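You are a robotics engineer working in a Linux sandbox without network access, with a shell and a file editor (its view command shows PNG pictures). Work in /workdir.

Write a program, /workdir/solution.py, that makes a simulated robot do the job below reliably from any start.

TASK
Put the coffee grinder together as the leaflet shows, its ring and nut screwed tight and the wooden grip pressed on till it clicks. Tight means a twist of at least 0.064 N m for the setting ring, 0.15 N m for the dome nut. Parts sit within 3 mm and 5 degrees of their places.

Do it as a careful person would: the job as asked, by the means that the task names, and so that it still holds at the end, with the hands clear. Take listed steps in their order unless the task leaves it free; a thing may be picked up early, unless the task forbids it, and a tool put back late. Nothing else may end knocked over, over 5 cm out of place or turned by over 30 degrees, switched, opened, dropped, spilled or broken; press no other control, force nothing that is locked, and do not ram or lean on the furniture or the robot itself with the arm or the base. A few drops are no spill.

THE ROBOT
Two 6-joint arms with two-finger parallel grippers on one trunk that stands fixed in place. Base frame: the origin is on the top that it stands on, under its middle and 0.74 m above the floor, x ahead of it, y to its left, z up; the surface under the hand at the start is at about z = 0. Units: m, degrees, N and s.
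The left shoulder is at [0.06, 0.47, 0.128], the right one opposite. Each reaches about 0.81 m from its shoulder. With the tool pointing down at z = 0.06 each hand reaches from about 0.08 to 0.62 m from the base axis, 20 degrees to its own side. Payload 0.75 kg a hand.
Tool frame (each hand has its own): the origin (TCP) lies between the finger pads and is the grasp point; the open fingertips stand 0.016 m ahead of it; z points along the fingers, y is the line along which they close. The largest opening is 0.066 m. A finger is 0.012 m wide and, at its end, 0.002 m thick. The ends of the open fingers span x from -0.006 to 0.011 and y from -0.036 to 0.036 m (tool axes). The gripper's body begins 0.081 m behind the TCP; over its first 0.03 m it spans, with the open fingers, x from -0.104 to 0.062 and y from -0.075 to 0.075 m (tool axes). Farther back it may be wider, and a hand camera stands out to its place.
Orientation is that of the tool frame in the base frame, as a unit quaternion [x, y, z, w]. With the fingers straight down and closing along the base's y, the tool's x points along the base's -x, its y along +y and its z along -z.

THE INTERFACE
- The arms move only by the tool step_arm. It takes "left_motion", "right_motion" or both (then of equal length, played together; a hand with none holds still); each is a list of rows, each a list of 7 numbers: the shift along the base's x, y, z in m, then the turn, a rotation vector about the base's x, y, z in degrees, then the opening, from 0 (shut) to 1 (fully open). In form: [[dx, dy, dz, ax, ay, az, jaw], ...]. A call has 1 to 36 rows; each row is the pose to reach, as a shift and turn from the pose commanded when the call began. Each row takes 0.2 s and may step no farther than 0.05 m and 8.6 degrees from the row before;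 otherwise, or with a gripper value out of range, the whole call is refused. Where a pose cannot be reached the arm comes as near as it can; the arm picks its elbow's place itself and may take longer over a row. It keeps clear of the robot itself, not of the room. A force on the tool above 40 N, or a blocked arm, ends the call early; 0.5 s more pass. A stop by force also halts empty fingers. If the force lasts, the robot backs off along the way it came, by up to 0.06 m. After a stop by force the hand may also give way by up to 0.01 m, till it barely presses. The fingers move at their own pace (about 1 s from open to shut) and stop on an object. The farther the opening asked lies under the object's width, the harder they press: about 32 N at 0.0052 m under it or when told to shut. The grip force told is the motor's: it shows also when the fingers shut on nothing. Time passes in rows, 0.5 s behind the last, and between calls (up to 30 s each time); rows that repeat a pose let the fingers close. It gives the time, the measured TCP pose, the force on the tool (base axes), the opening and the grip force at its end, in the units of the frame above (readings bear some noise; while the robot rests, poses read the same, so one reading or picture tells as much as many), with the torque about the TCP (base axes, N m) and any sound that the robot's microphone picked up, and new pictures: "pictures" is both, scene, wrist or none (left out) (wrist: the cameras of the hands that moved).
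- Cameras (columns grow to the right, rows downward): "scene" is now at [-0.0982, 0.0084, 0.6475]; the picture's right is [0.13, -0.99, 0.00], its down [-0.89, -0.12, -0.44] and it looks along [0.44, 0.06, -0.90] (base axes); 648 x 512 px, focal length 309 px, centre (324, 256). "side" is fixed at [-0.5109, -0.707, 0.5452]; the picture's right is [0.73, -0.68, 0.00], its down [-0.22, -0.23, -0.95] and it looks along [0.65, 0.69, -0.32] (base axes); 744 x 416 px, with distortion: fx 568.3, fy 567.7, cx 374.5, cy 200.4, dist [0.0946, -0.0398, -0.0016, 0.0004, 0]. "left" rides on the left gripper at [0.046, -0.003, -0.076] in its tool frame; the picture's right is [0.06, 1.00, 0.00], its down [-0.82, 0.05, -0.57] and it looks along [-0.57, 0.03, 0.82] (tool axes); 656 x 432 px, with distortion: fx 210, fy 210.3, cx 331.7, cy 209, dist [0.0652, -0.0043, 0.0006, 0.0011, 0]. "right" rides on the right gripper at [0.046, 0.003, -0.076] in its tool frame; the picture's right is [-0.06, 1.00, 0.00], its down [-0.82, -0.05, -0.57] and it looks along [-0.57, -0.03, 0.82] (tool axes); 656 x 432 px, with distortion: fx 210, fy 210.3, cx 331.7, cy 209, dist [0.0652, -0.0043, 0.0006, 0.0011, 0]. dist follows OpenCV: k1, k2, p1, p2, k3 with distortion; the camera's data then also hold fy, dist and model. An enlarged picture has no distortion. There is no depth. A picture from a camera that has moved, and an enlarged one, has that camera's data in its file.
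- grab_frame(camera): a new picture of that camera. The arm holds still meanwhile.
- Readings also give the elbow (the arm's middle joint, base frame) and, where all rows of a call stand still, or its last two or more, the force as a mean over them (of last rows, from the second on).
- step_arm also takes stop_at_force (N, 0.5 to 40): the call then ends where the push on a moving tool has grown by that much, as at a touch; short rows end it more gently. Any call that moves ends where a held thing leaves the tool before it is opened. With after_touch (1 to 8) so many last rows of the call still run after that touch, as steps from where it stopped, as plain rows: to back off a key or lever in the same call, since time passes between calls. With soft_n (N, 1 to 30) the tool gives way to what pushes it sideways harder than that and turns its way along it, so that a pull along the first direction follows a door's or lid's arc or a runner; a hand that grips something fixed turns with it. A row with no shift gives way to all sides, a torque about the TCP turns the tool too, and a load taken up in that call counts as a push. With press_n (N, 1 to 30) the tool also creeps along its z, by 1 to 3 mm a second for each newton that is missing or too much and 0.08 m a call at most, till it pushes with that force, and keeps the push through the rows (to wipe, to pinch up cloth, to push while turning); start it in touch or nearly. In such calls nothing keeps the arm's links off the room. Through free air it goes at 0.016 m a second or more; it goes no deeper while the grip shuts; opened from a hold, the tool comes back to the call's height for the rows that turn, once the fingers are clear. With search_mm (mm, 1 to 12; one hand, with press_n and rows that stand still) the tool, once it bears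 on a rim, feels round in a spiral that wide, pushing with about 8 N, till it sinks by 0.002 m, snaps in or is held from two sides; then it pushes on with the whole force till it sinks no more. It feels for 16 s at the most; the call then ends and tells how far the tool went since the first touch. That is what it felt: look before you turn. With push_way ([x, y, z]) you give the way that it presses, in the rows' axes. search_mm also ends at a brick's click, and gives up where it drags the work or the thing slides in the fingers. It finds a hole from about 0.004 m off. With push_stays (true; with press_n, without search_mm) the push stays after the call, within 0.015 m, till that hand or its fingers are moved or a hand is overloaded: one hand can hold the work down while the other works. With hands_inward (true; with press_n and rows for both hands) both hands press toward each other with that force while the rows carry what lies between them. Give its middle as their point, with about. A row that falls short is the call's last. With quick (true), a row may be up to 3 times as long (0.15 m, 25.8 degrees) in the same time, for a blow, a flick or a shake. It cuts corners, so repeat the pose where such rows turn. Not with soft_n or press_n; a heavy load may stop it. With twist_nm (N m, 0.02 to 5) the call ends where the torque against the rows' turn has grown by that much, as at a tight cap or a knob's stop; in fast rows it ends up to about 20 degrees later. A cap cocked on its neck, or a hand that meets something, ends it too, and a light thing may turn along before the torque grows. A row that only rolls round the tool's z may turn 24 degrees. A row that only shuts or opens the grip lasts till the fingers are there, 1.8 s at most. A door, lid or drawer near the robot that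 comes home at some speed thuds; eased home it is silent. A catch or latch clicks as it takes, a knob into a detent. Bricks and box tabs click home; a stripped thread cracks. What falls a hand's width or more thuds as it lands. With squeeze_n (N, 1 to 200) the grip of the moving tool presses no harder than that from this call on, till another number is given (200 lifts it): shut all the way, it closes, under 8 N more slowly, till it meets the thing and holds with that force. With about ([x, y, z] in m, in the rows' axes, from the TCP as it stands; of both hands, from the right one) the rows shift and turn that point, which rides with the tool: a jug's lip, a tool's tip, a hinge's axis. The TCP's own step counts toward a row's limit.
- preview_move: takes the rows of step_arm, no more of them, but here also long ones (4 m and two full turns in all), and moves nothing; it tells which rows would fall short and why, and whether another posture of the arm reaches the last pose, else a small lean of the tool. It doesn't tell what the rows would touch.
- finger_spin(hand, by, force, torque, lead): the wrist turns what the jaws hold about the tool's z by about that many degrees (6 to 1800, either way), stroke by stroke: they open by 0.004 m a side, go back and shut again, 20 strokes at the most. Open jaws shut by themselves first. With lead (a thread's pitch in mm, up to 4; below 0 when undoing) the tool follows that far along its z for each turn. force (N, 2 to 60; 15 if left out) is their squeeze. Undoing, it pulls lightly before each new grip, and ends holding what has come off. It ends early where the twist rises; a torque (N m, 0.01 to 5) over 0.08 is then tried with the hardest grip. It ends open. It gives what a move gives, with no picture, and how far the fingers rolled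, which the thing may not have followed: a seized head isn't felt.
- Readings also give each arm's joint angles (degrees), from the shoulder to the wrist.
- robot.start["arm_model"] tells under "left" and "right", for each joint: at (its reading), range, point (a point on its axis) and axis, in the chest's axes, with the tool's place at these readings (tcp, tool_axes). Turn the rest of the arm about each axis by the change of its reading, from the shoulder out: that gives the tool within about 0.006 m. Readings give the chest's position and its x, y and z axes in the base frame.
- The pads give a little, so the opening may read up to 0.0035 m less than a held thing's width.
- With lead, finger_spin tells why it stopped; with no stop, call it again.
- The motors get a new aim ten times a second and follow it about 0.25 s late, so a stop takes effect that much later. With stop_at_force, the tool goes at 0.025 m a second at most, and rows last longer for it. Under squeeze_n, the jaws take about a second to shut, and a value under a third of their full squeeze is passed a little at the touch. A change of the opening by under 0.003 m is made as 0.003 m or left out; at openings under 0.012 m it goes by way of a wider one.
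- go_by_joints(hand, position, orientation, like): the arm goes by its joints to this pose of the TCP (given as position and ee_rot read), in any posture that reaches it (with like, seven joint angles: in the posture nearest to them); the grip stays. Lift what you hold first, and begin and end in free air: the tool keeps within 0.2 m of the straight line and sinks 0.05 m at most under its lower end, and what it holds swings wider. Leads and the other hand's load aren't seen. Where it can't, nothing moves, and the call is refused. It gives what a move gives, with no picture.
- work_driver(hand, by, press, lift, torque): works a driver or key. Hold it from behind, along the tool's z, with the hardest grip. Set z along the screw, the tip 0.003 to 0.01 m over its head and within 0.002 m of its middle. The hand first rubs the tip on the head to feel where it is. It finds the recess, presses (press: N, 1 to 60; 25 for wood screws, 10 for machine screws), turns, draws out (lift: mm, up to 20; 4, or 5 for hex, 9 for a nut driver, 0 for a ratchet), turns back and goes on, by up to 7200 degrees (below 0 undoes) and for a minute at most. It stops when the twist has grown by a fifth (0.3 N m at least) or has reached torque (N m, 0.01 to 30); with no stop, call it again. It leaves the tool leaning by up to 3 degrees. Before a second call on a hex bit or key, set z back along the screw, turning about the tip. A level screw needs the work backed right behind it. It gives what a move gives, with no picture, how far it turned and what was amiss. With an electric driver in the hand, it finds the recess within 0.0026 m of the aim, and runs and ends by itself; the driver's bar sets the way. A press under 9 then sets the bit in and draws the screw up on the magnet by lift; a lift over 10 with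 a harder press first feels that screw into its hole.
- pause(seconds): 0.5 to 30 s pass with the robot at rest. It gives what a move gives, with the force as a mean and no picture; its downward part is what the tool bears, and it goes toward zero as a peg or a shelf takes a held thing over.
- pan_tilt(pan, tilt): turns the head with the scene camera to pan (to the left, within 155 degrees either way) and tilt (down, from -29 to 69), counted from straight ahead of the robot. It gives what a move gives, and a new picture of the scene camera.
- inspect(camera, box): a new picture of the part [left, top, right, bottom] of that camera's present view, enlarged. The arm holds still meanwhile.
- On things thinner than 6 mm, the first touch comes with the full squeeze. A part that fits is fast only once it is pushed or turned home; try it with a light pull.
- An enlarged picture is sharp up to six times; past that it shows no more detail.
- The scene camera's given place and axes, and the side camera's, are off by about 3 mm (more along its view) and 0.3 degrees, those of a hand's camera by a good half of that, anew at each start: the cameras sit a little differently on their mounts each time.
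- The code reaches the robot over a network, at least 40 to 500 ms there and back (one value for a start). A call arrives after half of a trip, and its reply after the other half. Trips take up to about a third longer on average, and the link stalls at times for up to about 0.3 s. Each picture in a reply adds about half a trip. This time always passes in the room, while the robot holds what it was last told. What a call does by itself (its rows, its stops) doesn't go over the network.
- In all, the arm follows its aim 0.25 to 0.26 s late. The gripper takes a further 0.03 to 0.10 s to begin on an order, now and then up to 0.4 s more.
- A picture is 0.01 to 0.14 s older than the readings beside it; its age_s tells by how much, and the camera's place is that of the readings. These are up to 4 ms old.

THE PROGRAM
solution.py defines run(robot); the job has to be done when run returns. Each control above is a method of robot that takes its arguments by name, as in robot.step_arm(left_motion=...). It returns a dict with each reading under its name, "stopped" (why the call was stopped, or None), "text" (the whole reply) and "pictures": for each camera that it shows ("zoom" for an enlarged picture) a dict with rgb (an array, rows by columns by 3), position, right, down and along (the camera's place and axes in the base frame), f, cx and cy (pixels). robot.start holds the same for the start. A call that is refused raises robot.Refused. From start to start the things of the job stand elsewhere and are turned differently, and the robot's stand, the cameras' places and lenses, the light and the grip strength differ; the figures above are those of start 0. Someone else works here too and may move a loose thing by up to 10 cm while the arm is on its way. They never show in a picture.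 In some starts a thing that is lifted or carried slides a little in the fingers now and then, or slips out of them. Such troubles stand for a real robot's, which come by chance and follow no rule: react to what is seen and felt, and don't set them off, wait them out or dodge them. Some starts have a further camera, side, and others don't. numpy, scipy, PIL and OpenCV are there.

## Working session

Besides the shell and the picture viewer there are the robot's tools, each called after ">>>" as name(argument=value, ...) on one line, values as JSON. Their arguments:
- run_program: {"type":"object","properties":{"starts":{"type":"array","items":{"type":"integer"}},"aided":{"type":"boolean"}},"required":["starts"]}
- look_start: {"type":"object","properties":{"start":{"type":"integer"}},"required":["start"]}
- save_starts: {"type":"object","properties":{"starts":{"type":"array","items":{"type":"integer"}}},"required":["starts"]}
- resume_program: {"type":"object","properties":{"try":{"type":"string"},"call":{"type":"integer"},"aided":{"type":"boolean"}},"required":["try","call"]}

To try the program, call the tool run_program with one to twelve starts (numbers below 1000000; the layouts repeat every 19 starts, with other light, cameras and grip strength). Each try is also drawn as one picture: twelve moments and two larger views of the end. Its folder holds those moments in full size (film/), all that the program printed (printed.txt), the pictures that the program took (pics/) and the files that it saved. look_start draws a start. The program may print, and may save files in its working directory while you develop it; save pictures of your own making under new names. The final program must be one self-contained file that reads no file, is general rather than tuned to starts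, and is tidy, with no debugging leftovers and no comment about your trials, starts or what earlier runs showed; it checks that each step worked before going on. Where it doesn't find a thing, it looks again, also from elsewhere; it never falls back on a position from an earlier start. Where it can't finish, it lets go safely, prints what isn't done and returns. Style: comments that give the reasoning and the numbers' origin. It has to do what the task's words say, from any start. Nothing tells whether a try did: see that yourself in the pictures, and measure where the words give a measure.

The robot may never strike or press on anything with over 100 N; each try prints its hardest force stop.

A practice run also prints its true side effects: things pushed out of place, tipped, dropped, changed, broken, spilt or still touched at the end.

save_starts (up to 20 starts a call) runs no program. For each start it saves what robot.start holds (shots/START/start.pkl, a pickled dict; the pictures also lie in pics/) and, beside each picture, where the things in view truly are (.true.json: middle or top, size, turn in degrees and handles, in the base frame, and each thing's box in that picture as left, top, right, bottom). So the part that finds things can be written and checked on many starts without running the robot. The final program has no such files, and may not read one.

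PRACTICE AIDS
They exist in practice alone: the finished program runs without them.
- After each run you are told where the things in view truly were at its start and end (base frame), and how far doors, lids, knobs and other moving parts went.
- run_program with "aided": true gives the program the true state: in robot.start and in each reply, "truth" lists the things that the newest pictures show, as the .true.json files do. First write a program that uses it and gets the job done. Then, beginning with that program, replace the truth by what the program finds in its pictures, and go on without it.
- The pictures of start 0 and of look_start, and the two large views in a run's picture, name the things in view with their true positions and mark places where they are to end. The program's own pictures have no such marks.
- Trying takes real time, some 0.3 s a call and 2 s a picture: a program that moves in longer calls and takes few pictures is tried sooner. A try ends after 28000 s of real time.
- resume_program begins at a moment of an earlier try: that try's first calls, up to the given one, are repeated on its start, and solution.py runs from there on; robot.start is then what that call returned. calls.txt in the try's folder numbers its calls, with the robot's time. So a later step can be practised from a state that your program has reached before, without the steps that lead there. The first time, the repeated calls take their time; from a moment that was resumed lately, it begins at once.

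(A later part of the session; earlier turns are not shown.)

```bash
cd /workdir/dev; cat src/75_find.py src/90_run.py
```

```text
# ---------------------------------------------------------------------------------------------
# Finding things. Colour tells where a part may be, and its outline in an enlarged picture decides.
# ---------------------------------------------------------------------------------------------

# Warmth, greenness and brightness from the logarithms of red, green and blue. Counted from the
# table's own, they hardly change with the light or the camera.
TONES = np.array([[1, 0, -1], [-0.5, 1, -0.5], [1 / 3, 1 / 3, 1 / 3]], np.float32)
# In the order of the search: each part's tones, and the radius (mm) of a patch that has them.
LOOKS = {BODY: (0.57, -0.13, -0.75, 45), BOARD: (0.39, -0.05, 0.03, 50), HOPPER: (0.87, -0.14, -1.24, 36), DRAWER: (0.61, -0.04, -0.39, 28),
         SHAFT: (0.25, -0.06, -0.5, 8), WASHER: (0.1, -0.12, 0.09, 9), CRANK: (0.04, -0.08, -0.82, 8), BURR: (0.1, -0.04, -0.67, 20),
         GRIP: (0.46, -0.03, -0.02, 12), NUT: (0.88, 0.16, -0.48, 10), RING: (1.0, 0.13, -0.6, 12), SPACER: (0.0, 0.02, -1.4, 6),
         SPRING: (0.02, -0.08, -0.22, 7)}
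ON_BOARD = {SHAFT: (0.025, 0.08, 0.008), WASHER: (-0.03, 0.02, 0.018)}  # in its socket, and on its peg
PITCH = 0.003
GROUND = np.stack(np.meshgrid(np.arange(-0.06, 0.72, PITCH), np.arange(-0.81, 0.81, PITCH), indexing='ij'), axis=-1)
SURE, LIKELY = 0.7, 0.55  # shares of an outline; by chance up to 0.45 of it is found, and more on a similar part


def corners_of(blocks):
    around = np.array([(np.cos(angle), np.sin(angle), z) for angle in rad(np.arange(22.5, 360, 45)) for z in (-1, 1)])
    radius = blocks[:, None, 6:] * (1, 1, 0)
    return blocks[:, None, :3] + (blocks[:, None, 3:6] - radius) * np.sign(around) + radius * around * 1.1


class Overview:
    """A camera's whole view, with its colours counted from the table's."""

    def __init__(self, cell, arm):
        self.cell, self.arm, self.picture = cell, arm, cell.picture(arm)
        self.back = inv(cell.eye(arm, self.picture)(cell.belief.values))
        self.reached = np.min([norm(GROUND - each.shoulder[:2], axis=-1) for each in cell.arms], axis=0) < 0.66
        self.robot = self.mask(corners_of(ROBOT_BLOCKS))
        for each in cell.arms:
            if each is arm:
                self.robot |= self.mask(apply(arm.tool(), fingers(arm.width()).corners).reshape(2, -1, 3))
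            else:
                q = each.joints()
                limbs = [each.shoulder, each.links(q)[0], apply(each.tool(q), (0, 0, -HAND)), apply(each.tool(q), GRIP_POINT)]
                self.robot |= self.mask(corners_of(np.array([(*p, 0.04, 0.04, 0.04, 0.04) for p in pair])).reshape(-1, 3) for pair in zip(limbs, limbs[1:]))
        tones = np.log(self.picture.rgb + np.float32(8)) @ TONES.T
        middle = self.reached & (self.on_plane(~self.robot, 0) > 0.9) & (np.abs(GROUND - (0.25, 0)) < (0.25, 0.4)).all(axis=-1)
        samples = self.on_plane(tones, 0)[middle]
        self.tones = tones - np.median(samples[samples[:, 1] > np.median(samples[:, 1])], axis=0)
        self.bare = (np.abs(self.tones) < (0.25, 0.06, 0.7)).all(axis=-1)

    def mask(self, clouds):
        """The pixels within the outlines of some clouds of points."""
        mask = np.zeros(self.picture.size[::-1], np.uint8)
        for cloud in clouds:
            seen = apply(self.back, cloud)
            if np.any(seen[:, 2] > 0.01):
                cv2.fillConvexPoly(mask, cv2.convexHull(self.picture.pixels(seen[seen[:, 2] > 0.01]).round().astype(np.int32)), 1)
        return mask > 0

    def known(self, *but):
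        clouds = [apply(self.cell.frame_of(part), corners_of(part.blocks)) for part in self.cell.things() if part not in but]
        return self.robot | self.mask(np.concatenate(clouds) if clouds else [])

    def on_plane(self, image, height, ground=GROUND):
        """An image as it falls on the ground's grid, lifted to a height."""
        pixels = self.picture.pixels(apply(self.back, np.dstack([ground, np.full(ground.shape[:2], height)])))
        return cv2.remap(image.astype(np.float32), pixels.astype(np.float32), None, cv2.INTER_LINEAR)

    def spots(self, part, count):
        """The likeliest places of a part: patches that nothing else explains, with free table around
        them. Colour only ranks them, since metal may glare."""
        *tone, core = LOOKS[part]
        height = min(part.height * 0.6, 0.025) if part is not BODY else 0.06
        known = cv2.dilate(self.known(BOARD).astype(np.uint8), np.ones((3, 3))) > 0
        if BOARD in self.cell.things():
            board = self.known() & ~known
            known |= board & (np.abs(self.tones - np.median(self.tones[board], axis=0)) < (0.15, 0.06, 0.25)).all(axis=-1)
        tones, odd = self.on_plane(self.tones * ~known[..., None], height), 1 - self.on_plane(self.bare | known, height)
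        misfit = np.sum(((cv2.GaussianBlur(tones, (0, 0), core * MM / PITCH / 2) - tone) / (0.15, 0.05, 0.3)) ** 2, axis=-1)
        inner, outer = (2 * int(radius * MM / PITCH) + 1 for radius in (1.5 * core + 3, 2 * core + 12))
        around = (cv2.blur(odd, (outer, outer)) * outer ** 2 - cv2.blur(odd, (inner, inner)) * inner ** 2) / (outer ** 2 - inner ** 2)
        merit = (cv2.GaussianBlur(odd, (0, 0), core * MM / PITCH / 2) - around - np.minimum(misfit, 12) / 24) * self.reached
        spots = []
        while len(spots) < count and merit.max() > 0.03:
            spots.append(np.r_[GROUND[np.unravel_index(merit.argmax(), merit.shape)], height])
            merit[norm(GROUND - spots[-1][:2], axis=-1) < 2 * core * MM + 0.01] = 0
        return spots

    def clutter(self):
        """Blocks for all else that stands on the table. A thing is taken to be as tall as the picture
        allows, up to the height of the leaflets."""
        other = cv2.morphologyEx((~self.bare & ~self.known()).astype(np.uint8), cv2.MORPH_OPEN, np.ones((7, 7)))
        ground, heights = GROUND[3::7, 3::7], np.arange(0, 0.265, 0.02)
        solid = np.cumprod([self.on_plane(~other.astype(bool), height, ground) < 0.5 for height in heights], axis=0)
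        blocks = []
        for row, tops in zip(ground, solid.sum(axis=0)):
            for top, run in itertools.groupby(zip(np.ceil(tops / 2) * 0.04, row), key=lambda item: item[0]):
                places = [place for _, place in run]
                if top:
                    blocks.append((*np.mean(places, axis=0), top / 2, 3.5 * PITCH, 3.5 * PITCH * len(places), top / 2, 0))
        return np.array(blocks).reshape(-1, 7)


def standing(cell, part, place, axes):
    """The pose of a part that rests with its middle over a place, and the doubt of that pose.
    On the board or across its edge it may lie higher, and aslant."""
    frame = pose((*(place - axes @ part.shape.middle)[:2], -(part.shape.corners @ axes[2]).min()), axes)
    if BOARD in cell.things() and block_distance(apply(inv(cell.frame_of(BOARD)) @ frame, part.hull) * (1, 1, 0), BOARD.blocks[:1]).min() < MM:
        return shifted(frame, UP * 0.008), spread([4, 4, 5], [8, 8, 6])
    return frame, spread([3, 3, 0.3], [0.15, 0.15, 6]) if axes[2, 2] > 0.99 else spread([3, 3, 1.5], 6)


def try_out(cell, arm, picture, part, frame, doubt):
    """Gives the evidence for a pose, which each edge that is found adds to and each missing one
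    takes from, and the share of the outline that is found. A mostly hidden part counts for less."""
    cell.note(part, frame, doubt)
    score = cell.fit(arm, picture, part, learn=False)
    eye = cell.eye(arm, picture)(cell.belief.values)
    outline = Outline(picture, part.shape, inv(eye) @ frame, cell.in_front(part, eye, None), most=10 ** 6)
    cell.lost.add(part)
    return len(outline.points) * (score - LIKELY), score * min(1, 2 * len(outline.points) / max(outline.whole, 1)), frame, doubt


def inside_another(cell, part, frame):
    middle = apply(frame, part.shape.middle)
    return any(block_distance(apply(inv(cell.frame_of(other)), middle), other.blocks[:3] if other is BOARD else other.blocks) < 0
               for other in cell.things())


def guesses(view, part, count):
    """Poses that a part may have, each with the share of its outline that is found there and its doubt."""
    cell, arm = view.cell, view.arm
    if part in ON_BOARD and BOARD in cell.things():
        frame = cell.frame_of(BOARD) @ pose(ON_BOARD[part])
        picture = cell.picture(arm, apply(frame, part.hull), 0.01)
        if picture:
            _, score, frame, doubt = try_out(cell, arm, picture, part, frame, spread([1.5, 1.5, 0.3], [0.7, 0.7, 15]))
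            yield score + 0.2, frame, doubt
    radius = 0.008 + 0.3 * norm(part.shape.size[:2])
    spots = [(spot, None) for spot in view.spots(part, count)]
    for stance, k in itertools.product(part.stances if part in cell.carriers else part.stances[:1], range(len(spots))):
        spot, picture = spots[k] = spots[k][0], spots[k][1] or cell.picture(arm, spots[k][0][None], part.shape.reach + radius)
        if picture is None:
            continue
        eye = cell.eye(arm, picture)(cell.belief.values)
        height = apply(standing(cell, part, spot, stance)[0], part.shape.middle)[2]

        def on_ray(point, axes):
            ray = point - eye[:3, 3]
            return standing(cell, part, eye[:3, 3] + ray * (height - eye[2, 3]) / ray[2], axes)

        repeats = part.repeats if abs(stance[2, 2]) > 0.99 else 1
        yaws = np.arange(0, 2 * np.pi / repeats, min(rad(15), 0.008 / part.shape.reach)) if repeats else [0]
        found = [eye @ frame for _, frame in search(picture, part.shape, [inv(eye) @ on_ray(spot, rz(yaw) @ stance)[0] for yaw in yaws], radius)]
        poses = [on_ray(apply(frame, part.shape.middle), rz(turn) @ frame[:3, :3])
                 for frame in found[:3 if repeats else 2] for turn in (0, np.pi)[:1 + (repeats == 1)]]
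        if part is CRANK:  # across the board's edge or its rails, it slopes
            poses += [(nudged(frame, np.r_[0, 0, 0.005, frame[:3, 1] * slope], apply(frame, part.shape.middle)), doubt)
                      for frame, doubt in poses[:2] if frame[2, 3] > 0.005 for slope in rad([-14, 14])]
        tried = [try_out(cell, arm, picture, part, *each) for each in poses if not inside_another(cell, part, each[0])]
        if tried:
            yield max(tried, key=lambda guess: guess[0])[1:]


def look_for_lost(view):
    """The plain cases come first, which leaves fewer places for the others."""
    cell = view.cell
    for (count, least), part in itertools.product(((3, SURE), (7, LIKELY)), LOOKS):
        best, before = (least, None, None), cell.belief.values.get(part)
        for guess in guesses(view, part, count) if part in cell.lost else ():
            best = max(best, guess, key=lambda item: item[0])
            if best[0] > SURE:
                break
        if best[1] is not None:
            cell.note(part, *best[1:])
            if part is BODY and before is not None and before[:3, 0] @ best[1][:3, 0] < 0:
                turn_round(cell)
            if not cell.look(view.arm, part, least=0.35):
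                cell.lost.add(part)
        if part in cell.lost and before is not None:
            cell.belief.values[part] = before


def turn_round(cell):
    cell.belief.derive(BODY, lambda values: values[BODY] @ pose(axes=rz(np.pi)))


def tell_front(cell):
    """The body's outline is nearly the same from the front and from behind. Colour tells them apart:
    the opening shows the black base plate, where the back wall is as brown as the corners."""
    def views():
        yield None
        options = []
        for arm, side, skew, lean in itertools.product(cell.arms, (1, -1), rad([0, 25, -25, 50, -50]), rad([15, 0, 30, -15])):
            facing = side * np.pi / 2 + skew
            frame = cell.frame_of(BODY) @ hand_at(rz(facing) @ (-0.11, 0, 0.13), facing, lean)
            options.append((burden(cell, arm, [frame, shifted(frame, -UP * 0.015)], WIDEST) + abs(skew), arm, frame))
        for cost, arm, frame in sorted(options, key=lambda option: option[0])[:6:2]:
            if cost < np.inf:
                make_way(cell, arm)
                arm.travel(frame, WIDEST)
                see_body(cell, arm)
                yield arm

    for arm in views():
        body, eye = cell.frame_of(BODY), cell.eye(arm)(cell.belief.values)
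        toward = unit(apply(inv(body), eye[:3, 3]) - (0, 0, 0.02))
        side = np.sign(toward[1])
        points = np.array([(x, side * 48.5, z) for x in (-38, 38, -12, -6, 0, 6, 12) for z in (17, 20, 23)]) * MM
        hidden = np.any([shape.hides(inv(frame)[:3, 3], apply(inv(frame) @ inv(eye) @ body, points))
                         for shape, frame in cell.in_front(BODY, eye, None) + [(BODY.shape, inv(eye) @ body)]], axis=0)
        picture = abs(toward[1]) > 0.3 and not hidden[6:].any() and not hidden[:6].all() and cell.picture(arm, apply(body, points), 0.01)
        if picture:
            pixels = picture.pixels(apply(inv(eye) @ body, points))
            warmth = cv2.remap(np.log(cv2.blur(picture.rgb, (5, 5)) + np.float32(8)) @ TONES[0], pixels[None].astype(np.float32), None, cv2.INTER_LINEAR)[0]
            colder = np.median(warmth[:6][~hidden[:6]]) - np.median(warmth[6:])
            if not 0.12 < colder < 0.25:
                return turn_round(cell) if (colder > 0.2) != (side < 0) else None
    raise Trouble("the body's front cannot be seen")


def vantage_points(cell):
    """Places from which the hands' cameras see behind things."""
    for (heading, turn), arm in itertools.product(((20, 90), (55, -90), (40, 0), (0, 60), (70, 0), (65, 90)), cell.arms):
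        heading = arm.side * rad(heading)
        frame = hand_at(arm.shoulder + rz(heading) @ (0.4, 0, 0.13), heading + arm.side * rad(turn))
        if burden(cell, arm, [frame, shifted(frame, -UP * 0.02)], WIDEST) < 2:
            yield arm, frame


def survey(cell):
    """Checks that all loose things are where they were, and looks for those that are missing."""
    make_way(cell)
    cell.head = Picture(cell.call('pan_tilt', pan=14, tilt=58)['pictures']['scene']).pose  # the whole table is in view
    for part in cell.things():
        if cell.carriers[part] is None:
            cell.belief.loosen(part, spread([1, 1, 0], [0, 0, 1]))
            if not cell.look(None, part, least=0.6 if part in (BODY, BOARD) else 0.4):
                cell.lost.add(part)
    view = Overview(cell, None)
    look_for_lost(view)
    cell.clutter = view.clutter()
    for arm, frame in vantage_points(cell):
        if not cell.lost:
            break
        make_way(cell, arm)
        arm.travel(frame, WIDEST)
        look_for_lost(Overview(cell, arm))
        cell.clutter = view.clutter()
    if cell.lost:
        raise Trouble(f'the {" and the ".join(map(str, cell.lost))} cannot be found')
# ---------------------------------------------------------------------------------------------
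# The whole job
# ---------------------------------------------------------------------------------------------

def calibrate(cell, arm):
    """Looks at the nearest big thing from three sides, which tells the errors of the wrist's joints."""
    thing = min((BODY, BOARD), key=lambda part: norm(cell.frame_of(part)[:3, 3] - arm.shoulder) - 0.2 * (part is BODY))
    place = cell.frame_of(thing)[:3, 3]
    heading = bearing(place - arm.shoulder)
    for facing, lean in rad([(0, 25), (90, 0), (-90, 0)]):
        frames = [hand_at(place - rz(heading) @ (back, 0, 0) + UP * 0.17, heading + facing, lean) for back in np.arange(0, 0.2, 0.02)]
        frames = [frame for frame in frames if burden(cell, arm, [frame, shifted(frame, -UP * 0.02)], WIDEST) < 1]
        if frames:
            arm.travel(frames[0], WIDEST)
            if not cell.look(arm, thing, least=0.65):
                cell.lose(thing)
                raise Trouble(f'the {thing} is not where it was')


def prepare(cell):
    for arm in cell.arms:
        make_way(cell, arm)
        calibrate(cell, arm)


def back_off(cell):
    """After trouble: lets go of the grinder, lifts any load clear of it and takes the hands out of the way."""
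    for arm in sorted(cell.arms, key=lambda arm: lean_of(arm.tool()), reverse=True):
        arm.resume()
        if arm.load is BODY:
            cell.hand_over(BODY, None, spread(3, 3))
        with contextlib.suppress(Trouble):
            if arm.load:
                lift_clear(cell, arm)
            elif arm.room([arm.joints()])[0] < 0.01:
                arm.grip(max(arm.opening, arm.width() + LOOSE))
                arm.line(backed(arm.tool(), 0.04), speed=0.06)
    make_way(cell)


def put_down(cell):
    """Empties the hands."""
    for arm in cell.arms:
        if arm.load:
            part = arm.load
            spots = [apply(cell.frame_of(BOARD), ON_BOARD[SHAFT])] if part is SHAFT else free_spots(cell, part)
            frames = (stood(part, spot, yaw) for spot in spots for yaw in np.arange(0, 6, 0.5))
            back = inv(cell.belief.values[part])
            frame = next((frame for frame in frames if burden(
                cell, arm, [shifted(frame, UP * up) @ back for up in (0.003, 0.04)], part.width + LOOSE, (part,)) < 2), None)
            if frame is None:
                raise Trouble(f'there is no place to put the {part} down')
            set_down(cell, arm, frame)


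def attempt(cell, step, part=None):
    """Does a step, unless its part is on already. After trouble it sorts things out and begins anew."""
    troubled = False
    for tries_left in range(7, -1, -1):
        try:
            if troubled:
                back_off(cell)
                survey(cell)
                put_down(cell)
            return None if part in cell.mounted() else step(cell)
        except Trouble as trouble:
            print(f'Trouble: {trouble}.')
            troubled = True
            if not tries_left:
                raise


def run(robot):
    cell, left_to_do = Cell(robot), list(STEPS)
    try:
        for arm in cell.arms:
            cell.learn_mount(arm)
        attempt(cell, survey)
        attempt(cell, prepare)
        while left_to_do:
            attempt(cell, *left_to_do[0][1:])
            del left_to_do[0]
        print('The grinder is put together.')
    except (Trouble, robot.Refused):
        for tidy in (back_off, put_down, make_way):
            with contextlib.suppress(Trouble, robot.Refused):
                tidy(cell)
        print('Not done:', ', '.join(step[0] for step in left_to_do))
```

```bash
cd /workdir/dev; cat src/10_geo.py src/20_vis.py src/30_parts.py
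```

```text
import contextlib
import copy
import functools
import itertools

import numpy as np
import cv2
from scipy.spatial.transform import Rotation

rad, deg, norm = np.radians, np.degrees, np.linalg.norm
MM = 0.001
UP = np.array([0.0, 0.0, 1.0])


# ---------------------------------------------------------------------------------------------
# Poses, as 4 x 4 matrices
# ---------------------------------------------------------------------------------------------

def rot(vector):
    return cv2.Rodrigues(np.asarray(vector, float))[0]


def rotvec(matrix):
    sine = np.array([matrix[2, 1] - matrix[1, 2], matrix[0, 2] - matrix[2, 0], matrix[1, 0] - matrix[0, 1]]) / 2
    if np.trace(matrix[:3, :3]) > 2.999:  # the filter asks for very many tiny turns
        return sine
    return Rotation.from_matrix(matrix[:3, :3]).as_rotvec()


def pose(position=(0, 0, 0), axes=None):
    out = np.eye(4)
    out[:3, 3] = position
    if axes is not None:
        out[:3, :3] = axes
    return out


def rx(angle):
    c, s = np.cos(angle), np.sin(angle)
    return np.array([[1, 0, 0], [0, c, -s], [0, s, c]])


def ry(angle):
    c, s = np.cos(angle), np.sin(angle)
    return np.array([[c, 0, s], [0, 1, 0], [-s, 0, c]])


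def rz(angle):
    c, s = np.cos(angle), np.sin(angle)
    return np.array([[c, -s, 0], [s, c, 0], [0, 0, 1]])


def inv(frame):
    return pose(-frame[:3, :3].T @ frame[:3, 3], frame[:3, :3].T)


def apply(frame, points):
    return np.asarray(points, float) @ frame[:3, :3].T + frame[:3, 3]


def shifted(frame, shift):
    return pose(frame[:3, 3] + shift, frame[:3, :3])


def nudged(frame, step, about=None):
    """The frame after a shift step[:3] and a turn step[3:] about a point (its origin if none is given)."""
    about = frame[:3, 3] if about is None else about
    turn = rot(step[3:])
    return pose(turn @ (frame[:3, 3] - about) + about + step[:3], turn @ frame[:3, :3])


def gap(start, end):
    """The step that takes one frame to another, in the form that nudged() takes."""
    return np.r_[end[:3, 3] - start[:3, 3], rotvec(end[:3, :3] @ start[:3, :3].T)]


def wrap(angle, period=2 * np.pi):
    return (angle + period / 2) % period - period / 2


def unit(vector):
    return np.asarray(vector, float) / (norm(vector, axis=-1, keepdims=True) + 1e-12)


def bearing(vector):
    return np.arctan2(vector[1], vector[0])


def yaw_of(frame):
    return bearing(frame[:3, 0])


def lean_of(frame):
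    return np.arccos(np.clip(frame[2, 2], -1, 1))


def turn_between(a, b):
    """The shortest rotation that takes the direction a to the direction b."""
    return rot(unit(np.cross(a, b)) * np.arctan2(norm(np.cross(a, b)), np.dot(a, b)))
# ---------------------------------------------------------------------------------------------
# Shapes. Each solid is a stack of closed contours (mm) with equally many corners.
# ---------------------------------------------------------------------------------------------

def circle(radius, z, n=40):
    # The corners stand a little proud, so that the polygon's mean radius is the true one.
    angle = np.arange(n) * 2 * np.pi / n
    radius = radius * (1 + (np.pi / n) ** 2 / 3)
    return np.column_stack([radius * np.cos(angle), radius * np.sin(angle), np.full(n, z)])


def lathe(profile, at=(0, 0, 0), n=40, axes=np.eye(3)):
    """A turned solid; the profile of (radius, z) runs outward, up and back in."""
    return np.array([circle(r, z, n) for r, z in profile]) @ axes.T + at


def level(outline, z):
    return np.column_stack([outline, np.full(len(outline), z)])


def slab(x0, x1, y0, y1, z0, z1, bevel=0.0):
    def outline(inset):
        return np.array([(x0 + inset, y0 + inset), (x1 - inset, y0 + inset), (x1 - inset, y1 - inset), (x0 + inset, y1 - inset)])
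    middle = np.tile([(x0 + x1) / 2, (y0 + y1) / 2], (4, 1))
    sides = [(0, z0), (0, z1 - bevel), (bevel, z1)] if bevel else [(0, z0), (0, z1)]
    return np.array([level(middle, z0)] + [level(outline(i), z) for i, z in sides] + [level(middle, z1)])


def onto_square(outline, half):
    """For each corner of an outline the point of a square on the same ray from the middle."""
    return outline * half / np.abs(outline).max(axis=1, keepdims=True)


class Shape:
    """A mesh that knows which of its edges show in a picture."""

    def __init__(self, *solids):
        corners, quads, edges, sides, self.solid_of = [], [], [], [], []
        v0 = f0 = 0
        for k, solid in enumerate(solids):
            m, n = solid.shape[:2]
            v = v0 + np.arange(m * n).reshape(m, n)
            f = f0 + np.arange((m - 1) * n).reshape(m - 1, n)
            w = np.roll(v, -1, axis=1)
            corners.append(solid.reshape(-1, 3) * MM)
            quads.append(np.stack([v[:-1], w[:-1], w[1:], v[1:]], -1).reshape(-1, 4))
            around = np.r_[f[-1:], f, f[:1]] if np.allclose(solid[0], solid[-1]) else np.r_[f[:1], f, f[-1:]]
            edges += [np.stack([v[:-1], v[1:]], -1).reshape(-1, 2), np.stack([v[:-1], w[:-1]], -1).reshape(-1, 2)]
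            sides += [np.stack([f, np.roll(f, 1, axis=1)], -1).reshape(-1, 2), np.stack([around[:-2], around[1:-1]], -1).reshape(-1, 2)]
            v0, f0 = v0 + m * n, f0 + (m - 1) * n
        self.corners, quads = np.concatenate(corners), np.concatenate(quads)
        edges, sides = np.concatenate(edges), np.concatenate(sides)
        q = self.corners[quads]
        across = np.cross(q[:, 2] - q[:, 0], q[:, 3] - q[:, 1])
        self.normals = unit(across * 1e6)
        self.offsets = np.sum(self.normals * q.mean(axis=1), axis=1)
        keep = (norm(np.diff(self.corners[edges], axis=1)[:, 0], axis=1) > 1e-6) & (norm(across, axis=1)[sides] > 1e-12).all(axis=1)
        bend = np.sum(self.normals[sides[:, 0]] * self.normals[sides[:, 1]], axis=1)
        keep &= bend < 0.9999
        self.edges, self.sides, self.sharp = edges[keep], sides[keep], bend[keep] < np.cos(rad(38))
        triangles = np.r_[quads[:, [0, 1, 2]], quads[:, [0, 2, 3]]]
        t = self.corners[triangles]
        self.triangles = triangles[norm(np.cross(t[:, 1] - t[:, 0], t[:, 2] - t[:, 0]), axis=1) > 1e-12]
        low, high = self.corners.min(axis=0), self.corners.max(axis=0)
        self.middle, self.size = (low + high) / 2, high - low
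        self.reach = norm(self.corners - self.middle, axis=1).max()

    def outline(self, eye, spacing):
        """Points on the creases and silhouettes that face the eye, and the edges' directions."""
        front = (self.normals @ eye > self.offsets)[self.sides]
        rim = front[:, 0] != front[:, 1]
        use = np.flatnonzero(rim | (front[:, 0] & self.sharp))
        a, b = self.corners[self.edges[use, 0]], self.corners[self.edges[use, 1]]
        length = norm(b - a, axis=1) * norm(np.cross(unit(b - a), unit(a - eye)), axis=1)
        end = np.cumsum(length)
        at = np.arange(spacing / 2, end[-1], spacing)
        k = np.searchsorted(end, at)
        share = 1 - (end[k] - at) / length[k]
        self.picked = use[k], share
        outward = unit(self.normals[self.sides[use[k]]].sum(axis=1))
        return a[k] + share[:, None] * (b - a)[k], unit(b - a)[k], outward, rim[use[k]]

    def hides(self, eye, points):
        """Which points lie behind the shape, seen from the eye (all in the shape's frame)."""
        hidden = np.zeros(len(points), bool)
        rays, to_middle = points - eye, self.middle - eye
        near = np.flatnonzero(norm(np.cross(unit(rays), to_middle), axis=1) < self.reach)
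        if not len(near):
            return hidden
        a, b, c = (self.corners - eye)[self.triangles].transpose(1, 0, 2)
        planes = np.array([np.cross(a, b), np.cross(b, c), np.cross(c, a)])
        volume = np.sum(planes[0] * c, axis=1)
        planes = (planes[:, volume < 0] / volume[volume < 0, None]).astype(np.float32)
        for chunk in np.array_split(near, 1 + len(near) // 200):
            # The ray as a mix of the corners' rays: no weight below zero means that it passes
            # through the triangle, and a sum above one that it ends behind it.
            u, v, w = rays[chunk].astype(np.float32) @ planes.transpose(0, 2, 1)
            hidden[chunk] = ((np.minimum(np.minimum(u, v), w) >= 0) & (u + v + w > 1.0005)).any(axis=1)
        return hidden


class Picture:
    """A picture without distortion, its lens, and the camera's pose as the robot gives it."""

    def __init__(self, data):
        self.rgb = np.ascontiguousarray(data['rgb'])
        self.f = np.array([data['f'], data.get('fy', data['f'])], float)
        self.centre = np.array([data['cx'], data['cy']], float) - PIXEL_ORIGIN
        if 'dist' in data:
            lens = np.array([[self.f[0], 0, self.centre[0]], [0, self.f[1], self.centre[1]], [0, 0, 1]])
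            self.rgb = cv2.undistort(self.rgb, lens, np.array(data['dist'], float))
        axes = np.column_stack([data['right'], data['down'], data['along']])
        self.pose = pose(data['position'], Rotation.from_matrix(axes).as_matrix())
        self.size = np.array(self.rgb.shape[1::-1])
        self._slopes, self._shrunk, self._maps = {}, {}, None

    def pixels(self, points):
        """Where points given in the camera's frame show."""
        return points[..., :2] / np.maximum(points[..., 2:], 1e-4) * self.f + self.centre

    def inside(self, pixels, margin=0):
        return ((pixels >= margin) & (pixels <= self.size - 1 - margin)).all(axis=-1)

    def slopes(self, blur):
        """The colours' change per pixel along x and y. The root lifts dark edges to match bright ones."""
        if blur not in self._slopes:
            tone = cv2.GaussianBlur(np.sqrt(self.rgb.astype(np.float32) + 12), (0, 0), blur)
            self._slopes[blur] = [cv2.Scharr(tone, cv2.CV_32F, *axis) * (blur / 32) for axis in ((1, 0), (0, 1))]
        return self._slopes[blur]

    def edge_strength(self, pixels, normals, blur):
        """How sharply the colour changes across given lines at given pixels, less any change along them."""
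        grid = pixels.astype(np.float32)
        gx, gy = (cv2.remap(g, grid[..., 0], grid[..., 1], cv2.INTER_LINEAR) for g in self.slopes(blur))
        nx, ny = normals[:, None, :1].astype(np.float32), normals[:, None, 1:].astype(np.float32)
        return np.maximum(norm(gx * nx + gy * ny, axis=-1) - 1.5 * norm(gy * nx - gx * ny, axis=-1), 0)

    def shrunk(self, by):
        if by not in self._shrunk:
            small = self._shrunk[by] = copy.copy(self)
            small.size, small.f, small.centre = self.size // by, self.f / by, (self.centre + 0.5) / by - 0.5
            small.rgb = cv2.resize(self.rgb[:small.size[1] * by, :small.size[0] * by], tuple(small.size), interpolation=cv2.INTER_AREA)
            small._slopes, small._shrunk, small._maps = {}, {}, None
        return self._shrunk[by]

    def edge_maps(self):
        """For eight directions, where an edge runs that way, spread by a pixel. The mean of the
        surroundings is taken off, so that print and wood grain don't fit everything."""
        if self._maps is None:
            gx, gy = self.slopes(0.8)
            xx, xy, yy = (np.sum(a * b, axis=2) for a, b in ((gx, gx), (gx, gy), (gy, gy)))
            self._maps = []
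            for angle in np.arange(8) * np.pi / 8:
                c, s = np.cos(angle), np.sin(angle)
                across = np.maximum(c * c * xx + 2 * c * s * xy + s * s * yy, 0)
                strength = np.maximum(np.sqrt(across) - 1.3 * np.sqrt(np.maximum(xx + yy - across, 0)), 0)
                clear = strength / (strength + 2 * EDGE_FLOOR)
                clear = cv2.GaussianBlur(cv2.dilate(clear, np.ones((3, 3))), (0, 0), 0.6) + clear
                self._maps.append((clear - 0.7 * cv2.blur(clear, (15, 15))).astype(np.float32))
            self._maps = np.array(self._maps)
        return self._maps


PIXEL_ORIGIN = 0.5


class Outline:
    """The points of a shape's edges that a camera can see. All poses are in the camera's frame."""

    def __init__(self, picture, shape, frame, others=(), step=4.0, most=500):
        self.picture = picture
        eye = inv(frame)[:3, 3]
        spacing = step * norm(shape.middle - eye) / picture.f[0]
        points, along, outward, rim = shape.outline(eye, spacing)
        self.picked = shape.picked
        seen = apply(frame, points)
        keep = np.flatnonzero(picture.inside(picture.pixels(seen), 3) & (seen[:, 2] > 0.01))
        keep = keep[::1 + len(keep) // (2 * most)]
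        lifted = points + 0.12 * MM * outward
        keep = keep[~shape.hides(eye, lifted[keep])]
        self.whole = len(keep)
        for other, other_frame in others:
            back = inv(other_frame)
            keep = keep[~other.hides(back[:3, 3], apply(back @ frame, lifted[keep]))]
        self.keep = keep
        self.points, self.along, self.rim = points[keep], along[keep], rim[keep]

    def project(self, frame):
        """The points in the camera's frame, their pixels and the edges' normals in the picture."""
        seen = apply(frame, self.points)
        pixels = self.picture.pixels(seen)
        tangent = unit(self.picture.pixels(seen + 1e-4 * self.along @ frame[:3, :3].T) - pixels)
        return seen, pixels, tangent[:, ::-1] * [-1, 1]

    def match(self, frame, radius, blur):
        """For each point the likeliest edge across it: how far off it lies, its weight, and how
        that distance changes as the point moves."""
        seen, pixels, normals = self.project(frame)
        offsets = np.linspace(-radius, radius, 2 * int(np.ceil(radius / max(0.5, blur / 2))) + 1)
        strength = self.picture.edge_strength(pixels[:, None] + offsets[:, None] * normals[:, None], normals, blur)
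        before, here, after = strength[:, :-2], strength[:, 1:-1], strength[:, 2:]
        clear = here ** 2 / (here ** 2 + EDGE_FLOOR ** 2)
        merit = ((here > before) & (here >= after)) * clear * here ** 0.3 * np.exp(-2.5 * (offsets[1:-1] / radius) ** 2)
        rows, best = np.arange(len(pixels)), merit.argmax(axis=1)
        b, h, a = before[rows, best], here[rows, best], after[rows, best]
        distance = offsets[best + 1] + (offsets[1] - offsets[0]) * np.clip((a - b) / (2 * (2 * h - a - b) + 1e-9), -0.5, 0.5)
        weight = clear[rows, best] * (merit[rows, best] > 0)
        flat = normals * self.picture.f / seen[:, 2:]
        gain = np.column_stack([flat, -np.sum(flat * seen[:, :2], axis=1) / seen[:, 2]])
        return seen, distance, weight, gain


EDGE_FLOOR = 0.12
SHAPE_ERROR = 0.2 * MM


def spread(shift, turn, axes=np.eye(3)):
    """A pose's covariance from its standard deviations (mm, degrees) along the given axes."""
    both = np.kron(np.eye(2), axes[:3, :3])
    return both @ np.diag(np.r_[np.ones(3) * shift * MM, np.ones(3) * rad(turn)] ** 2) @ both.T


def search(picture, shape, frames, radius, others=(), count=3):
    """Slides the outlines of the shape at the given poses over the picture, by up to the radius (m).
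    Gives the best places as (score, pose)."""
    found = []
    for frame in frames:
        middle = apply(frame, shape.middle)
        scale = picture.f[0] / middle[2]
        small = picture.shrunk(int(max(1, min(scale * shape.reach / 22, scale * 1.5 * MM))))
        outline = Outline(small, shape, frame, others, step=1.5, most=120)
        if len(outline.points) < 12:
            continue
        _, pixels, normals = outline.project(frame)
        r = int(radius * small.f[0] / middle[2]) + 1
        maps = np.pad(small.edge_maps(), ((0, 0), (r, r), (r, r)))
        bins = np.round(np.arctan2(normals[:, 1], normals[:, 0]) / (np.pi / 8)).astype(int) % 8
        score = np.zeros((2 * r + 1, 2 * r + 1), np.float32)
        for k, (u, v) in zip(bins, np.round(pixels).astype(int)):
            score += maps[k, v:v + 2 * r + 1, u:u + 2 * r + 1]
        rows, columns = np.nonzero(score == cv2.dilate(score, np.ones((5, 5))))
        for k in np.argsort(-score[rows, columns])[:count]:
            ray = middle / middle[2] + np.r_[(columns[k] - r, rows[k] - r) / small.f, 0]
            found.append((score[rows[k], columns[k]] / len(bins), shifted(frame, unit(ray) * norm(middle) - middle)))
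    return sorted(found, key=lambda item: -item[0])[:count]


def refine(pictures, shape, frame, expected, doubt, others=(), slack=2 * MM):
    """Draws the shape's outline onto the edges in pictures taken from one place, from as far as the
    slack (m), while the expected pose pulls on it as its covariance says.
    Gives the pose, the share of the outline that lies on an edge, and what the pictures add to the
    inverse covariance."""
    prior = np.linalg.inv(doubt)
    scales = [p.f[0] / apply(frame, shape.middle)[2] for p in pictures]
    while True:
        last = slack * max(scales) <= 2.5
        outlines = [Outline(p, shape, frame, others) for p in pictures]
        outlines = [(o, max(slack * scale, 2.5)) for o, scale in zip(outlines, scales) if len(o.points) > 8]
        if not outlines:
            return frame, 0.0, np.zeros((6, 6))
        for _ in range(3):
            told, pull, on_edge = np.zeros((6, 6)), np.zeros(6), []
            for outline, radius in outlines:
                seen, distance, weight, gain = outline.match(frame, radius, 0.8 if radius < 5 else 1.5 if radius < 12 else 3.0)
                slope = np.hstack([gain, np.cross(seen - frame[:3, 3], gain)])
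                on_edge.append(weight * (np.abs(distance) < 1.5))
                # Neighbouring points err together, so a whole outline counts as some 40 readings.
                noise = (0.25 * radius) ** 2 + (SHAPE_ERROR * max(scales)) ** 2
                weight = weight / (1 + (distance / (0.3 * radius)) ** 2) / noise * min(1, 40 / len(weight))
                told += slope.T @ (weight[:, None] * slope)
                pull += slope.T @ (weight * distance)
            frame = nudged(frame, np.linalg.solve(told + prior, pull + prior @ gap(frame, expected)))
        if last:
            return frame, np.concatenate(on_edge).mean(), told
        slack /= 2
# ---------------------------------------------------------------------------------------------
# The parts. Sizes (mm) are measured from pictures; each part's origin is the middle of its foot.
# ---------------------------------------------------------------------------------------------

def body_solids():
    notch = np.arcsin(5 / 24)
    angles = np.r_[np.linspace(notch, np.pi / 4, 5), np.linspace(np.pi / 4, 3 * np.pi / 4, 13)[1:-1],
                   np.linspace(3 * np.pi / 4, np.pi - notch, 5)]
    half = np.r_[[(31, -5), (31, 5)], 24 * np.column_stack([np.cos(angles), np.sin(angles)])]
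    pocket = np.r_[half, -half]
    edge = onto_square(pocket, 56)
    top = np.array([level(onto_square(pocket, 40), 75), level(edge, 75), level(edge, 88.8), level(pocket, 88.8),
                    level(pocket, 75), level(pocket * 0, 75)])
    rounded = np.array([(rz(k * np.pi / 2) @ ((57, 57, 0) + rz(angle) @ (3, 0, 0)))[:2] for k in range(4) for angle in rad([0, 30, 60, 90])])
    plate = np.array([level(rounded * half / 60, z) for half, z in
                      ((0, 0), (57, 0), (58.5, 0.4), (59.6, 1.5), (60, 3), (60, 9), (59.6, 10.5), (58.5, 11.6), (57, 12), (0, 12))])
    pin = [(0, 88.8), (3, 88.8), (3, 95), (1.7, 98), (0, 98)]
    return [plate, top, slab(-48, -28.1, -48, 48, 12, 47.8), slab(28.1, 48, -48, 48, 12, 47.8), slab(-29, 29, 40, 47.9, 11, 49),
            slab(-48, 48, -48, 48, 47.8, 74.5), slab(-25, 25, -48.3, -47, 53.5, 69), lathe([(12, 75), (12, 75.2), (6.2, 75.2), (6.2, 75)], n=24),
            lathe(pin, (0, 40.1, 0), 12), lathe(pin, (0, -40.1, 0), 12)]


def drawer_solids():
    def wall(side, end):
        return np.array([(-26.85 + side, -29.6 + end), (26.85 - side, -29.6 + end), (26.85 - side, 56.6 - end), (-26.85 + side, 56.6 - end)])
    outer, inner = wall(0, 0), wall(3.3, 4.2)
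    box = np.array([level(outer * 0, 0.4), level(outer, 0.4), level(outer, 33.8), level(inner, 33.8), level(inner, 3.2), level(inner * 0, 3.2)])
    knob = lathe([(0, 36.2), (3.8, 36.2), (3.8, 44.2), (8.6, 47.2), (8.6, 54.5), (5.6, 56.5), (0, 56.5)], (0, 0, 21.8), 20, rx(np.pi / 2))
    return [box, slab(-29.5, 29.5, -36.2, -29.6, 0, 40.4), knob]


def burr_solids():
    return [lathe([(16.9, 0), (22, 0), (23, 1), (23, 23), (22, 24), (16.9, 24), (16.9, 0)]),
            slab(22, 29.4, -3.7, 3.7, 0.2, 8.3), slab(-29.4, -22, -3.7, 3.7, 0.2, 8.3)]


def shaft_solids():
    return [lathe([(0, 0), (4.5, 0), (4.5, 20), (14.85, 20), (14.85, 21.5), (8.5, 42), (4.95, 42), (4.95, 114.3), (3.95, 115.3), (0, 115.3)], n=24),
            slab(-3.4, 3.4, -3.4, 3.4, 115.3, 124), lathe([(0, 124), (2.95, 124), (2.95, 133), (1.95, 134), (0, 134)], n=20)]


def hopper_solids():
    eyelet = [(3.6, 0), (8, 0), (8, 2.6), (3.6, 2.6), (3.6, 0)]
    return [lathe([(24.1, 0), (28, 0), (28, 11), (37, 21.4), (46.9, 44), (46.9, 46), (45.1, 46), (35, 21.4), (24, 11), (24.1, 10), (24.1, 0)], n=48),
            lathe([(5.4, 32), (10.8, 32), (10.8, 52), (7.1, 52), (7.1, 60), (5.4, 60), (5.4, 32)], n=28),
            slab(9, 43.4, -4.8, 4.8, 38.6, 44.8), slab(-43.4, -9, -4.8, 4.8, 38.6, 44.8),
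            lathe(eyelet, (0, 40, 0), 20), lathe(eyelet, (0, -40, 0), 20), slab(-5, 5, 26, 35, 0, 2.6), slab(-5, 5, -35, -26, 0, 2.6)]


def tube(inner, outer, height):
    return lathe([(inner, 0), (outer, 0), (outer, height), (inner, height), (inner, 0)], n=32)


def crank_solids():
    hub = circle(12, 0, 32)[:, :2]
    hole = onto_square(hub, 3.9)
    return [np.array([level(hole, 0), level(hub, 0), level(hub, 8), level(hole, 8), level(hole, 0)]), slab(10, 76, -5.5, 5.5, 0.3, 7.8),
            lathe([(0, 0), (10.8, 0), (10.8, 7.9), (0, 7.9)], (85, 0, 0), 32),
            lathe([(0, 7.9), (3.4, 7.9), (3.4, 23.3), (2.4, 24.8), (0, 24.8)], (85, 0, 0), 16)]


def board_solids():
    return [slab(-54.8, 54.8, -109.7, 109.7, 0, 8), lathe([(0, 8), (14.7, 8), (14.7, 28), (0, 28)], (25, 80, 0), 24),
            lathe([(0, 8), (4.3, 8), (4.3, 20), (0, 20)], (-30, 80, 0), 16), slab(10, 40, -7, 1, 8, 16), slab(10, 40, -84, -76, 8, 16)]


def post(radius, z0, z1, x=0, y=0):
    """Obstacles are upright blocks with rounded corners: middle, half size and the corners' radius."""
    return np.array([x, y, (z0 + z1) / 2, radius, radius, (z1 - z0) / 2, radius]) * MM


def block(x0, x1, y0, y1, z0, z1):
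    return np.array([(x0 + x1) / 2, (y0 + y1) / 2, (z0 + z1) / 2, (x1 - x0) / 2, (y1 - y0) / 2, (z1 - z0) / 2, 0]) * MM


class Part:
    """A thing's look and bulk, and how it is held: the point that comes between the fingertips, its
    width there, and the ways that the hand may face (degrees from the part's x; any, if none are given).
    Its seat is the height of its foot over the body's when it has been put on."""

    def __init__(self, name, solids, blocks, hold=(0, 0, 0), width=0, facings=None, repeats=0, seat=0):
        self.name, self.shape, self.blocks = name, Shape(*solids), np.array(blocks)
        self.hold, self.width, self.seat = np.array(hold) * MM, width * MM, seat * MM
        self.facings = rad(np.arange(0, 360, 15) if facings is None else facings)
        self.repeats = repeats  # how often it looks the same in one turn; 0 for a round part
        self.yaws = np.linspace(0, 2 * np.pi, repeats or 24, endpoint=False)
        corners = np.unique(np.round(self.shape.corners / (4 * MM)), axis=0, return_index=True)[1]
        self.hull = self.shape.corners[corners[::1 + len(corners) // 120]]
        self.height = self.shape.size[2]
        self.stances = [np.eye(3)]

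    def __repr__(self):
        return self.name


BODY = Part('grinder body', body_solids(), [block(-60, 60, -60, 60, 0, 12), block(-56, 56, -56, 56, 0, 89), post(3, 89, 98, y=40), post(3, 89, 98, y=-40)],
            (0, 40, 80), 32, (0, 180), repeats=1)
DRAWER = Part('grounds drawer', drawer_solids(), [block(-27, 27, -30, 57, 0, 34), block(-30, 30, -36, -30, 0, 41), block(-9, 9, -57, -36, 13, 31)],
              (0, -2, 28), 53.7, (90, -90), repeats=1, seat=12)
BURR = Part('ring burr', burr_solids(), [post(23, 0, 24), block(-29.5, 29.5, -4, 4, 0, 8.5)], (0, 0, 17.5), 46,
            np.r_[-60:61:15, 120:241:15], repeats=2, seat=75)
SHAFT = Part('burr shaft', shaft_solids(), [post(5, 0, 134), post(15, 20, 42)], (0, 0, 100), 10, repeats=4, seat=54)
SPRING = Part('spring', [tube(6.4, 7.8, 23.5)], [post(8, 0, 24)], (0, 0, 12), 16, seat=98)
HOPPER = Part('copper hopper', hopper_solids(), [post(47, 0, 46), post(11, 32, 52), post(7, 52, 60)], (0, 0, 40), 21.6, (0, 180), repeats=2, seat=88.8)
RING = Part('setting ring', [lathe([(7.5, 0), (15.5, 0), (15.5, 10.2), (12.9, 10.2), (12.9, 13), (5.95, 13), (5.95, 10.5), (7.5, 10), (7.5, 0)], n=32)],
            [post(15.5, 0, 10), post(13, 10, 13)], (0, 0, 3.5), 31, seat=143.5)
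WASHER = Part('star washer', [tube(5.96, 11.3, 4)] + [slab(11, 14.1, -1.66, 1.66, 0, 4) @ rz(k * np.pi / 4).T for k in range(8)],
              [post(14.2, 0, 4)], (0, 0, 0.5), 27, np.arange(8) * 45 + 22.5, repeats=8, seat=152.2)
SPACER = Part('spacer', [lathe([(6.3, 0), (8.95, 0), (8.95, 12.5), (8.55, 12.9), (6.3, 12.9), (5.5, 12.1), (5.5, 0.8), (6.3, 0)], n=32)],
              [post(9, 0, 13)], (0, 0, 4.5), 18, seat=156.2)
CRANK = Part('crank', crank_solids(), [post(12, 0, 8), block(0, 85, -5.5, 5.5, 0, 8), post(11, 0, 8, x=85), post(3.5, 8, 25, x=85)],
             (40, 0, 3), 11, (0, 180), repeats=1, seat=169.3)
NUT = Part('dome nut', [lathe([(0, 0), (12.75, 0), (12.75, 11.5), (10.9, 11.5), (9.6, 15.9), (5, 18), (0, 19)], n=32)],
           [post(13, 0, 19)], (0, 0, 4), 25.5, seat=183.7)
GRIP = Part('wooden grip', [lathe([(0, 0), (8.95, 0), (8.2, 10.8), (12.8, 15.8), (14.9, 18.9), (15.15, 27.1), (14.4, 28.8), (8, 35), (0, 36)], n=32)],
            [post(9, 0, 12), post(15.5, 12, 36)], (0, 0, 20), 30.2, seat=177.3)
BOARD = Part('parts board', board_solids(), [block(-55, 55, -110, 110, 0, 8), post(15, 8, 29, 25, 80), post(4.5, 8, 24, -30, 80), post(8, 8, 18, -30, 20),
                                             post(4.5, 8, 28, -30, 20), block(10, 40, -7, 1, 8, 16), block(10, 40, -84, -76, 8, 16)], repeats=1)
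PARTS = [BODY, DRAWER, BURR, SHAFT, SPRING, HOPPER, RING, WASHER, SPACER, CRANK, NUT, GRIP]


def finger_section(z, opening):
    """A finger's cross section (mm, tool frame). It is a wedge, and its inner face falls back behind the tip."""
    back = 16 - z
    inner, outer = opening / MM / 2 + 0.1 * back, opening / MM / 2 + min(0.62 + 0.48 * back, 34)
    x0, x1 = -1.5 - 0.36 * back, 8.6 + 0.19 * back + 0.5 * max(back - 60, 0)
    return np.array([(x0, inner, z), (x1, inner, z), (x1, outer, z), (x0, outer, z)])


@functools.cache
def fingers(opening, length=90):
    sections = [finger_section(16 - back, opening) for back in sorted({length, min(length, 60), 0}, reverse=True)]
    solid = np.array(sections + [np.tile(sections[-1].mean(axis=0), (4, 1))])
    return Shape(solid, (solid * [1, -1, 1])[:, ::-1])
```

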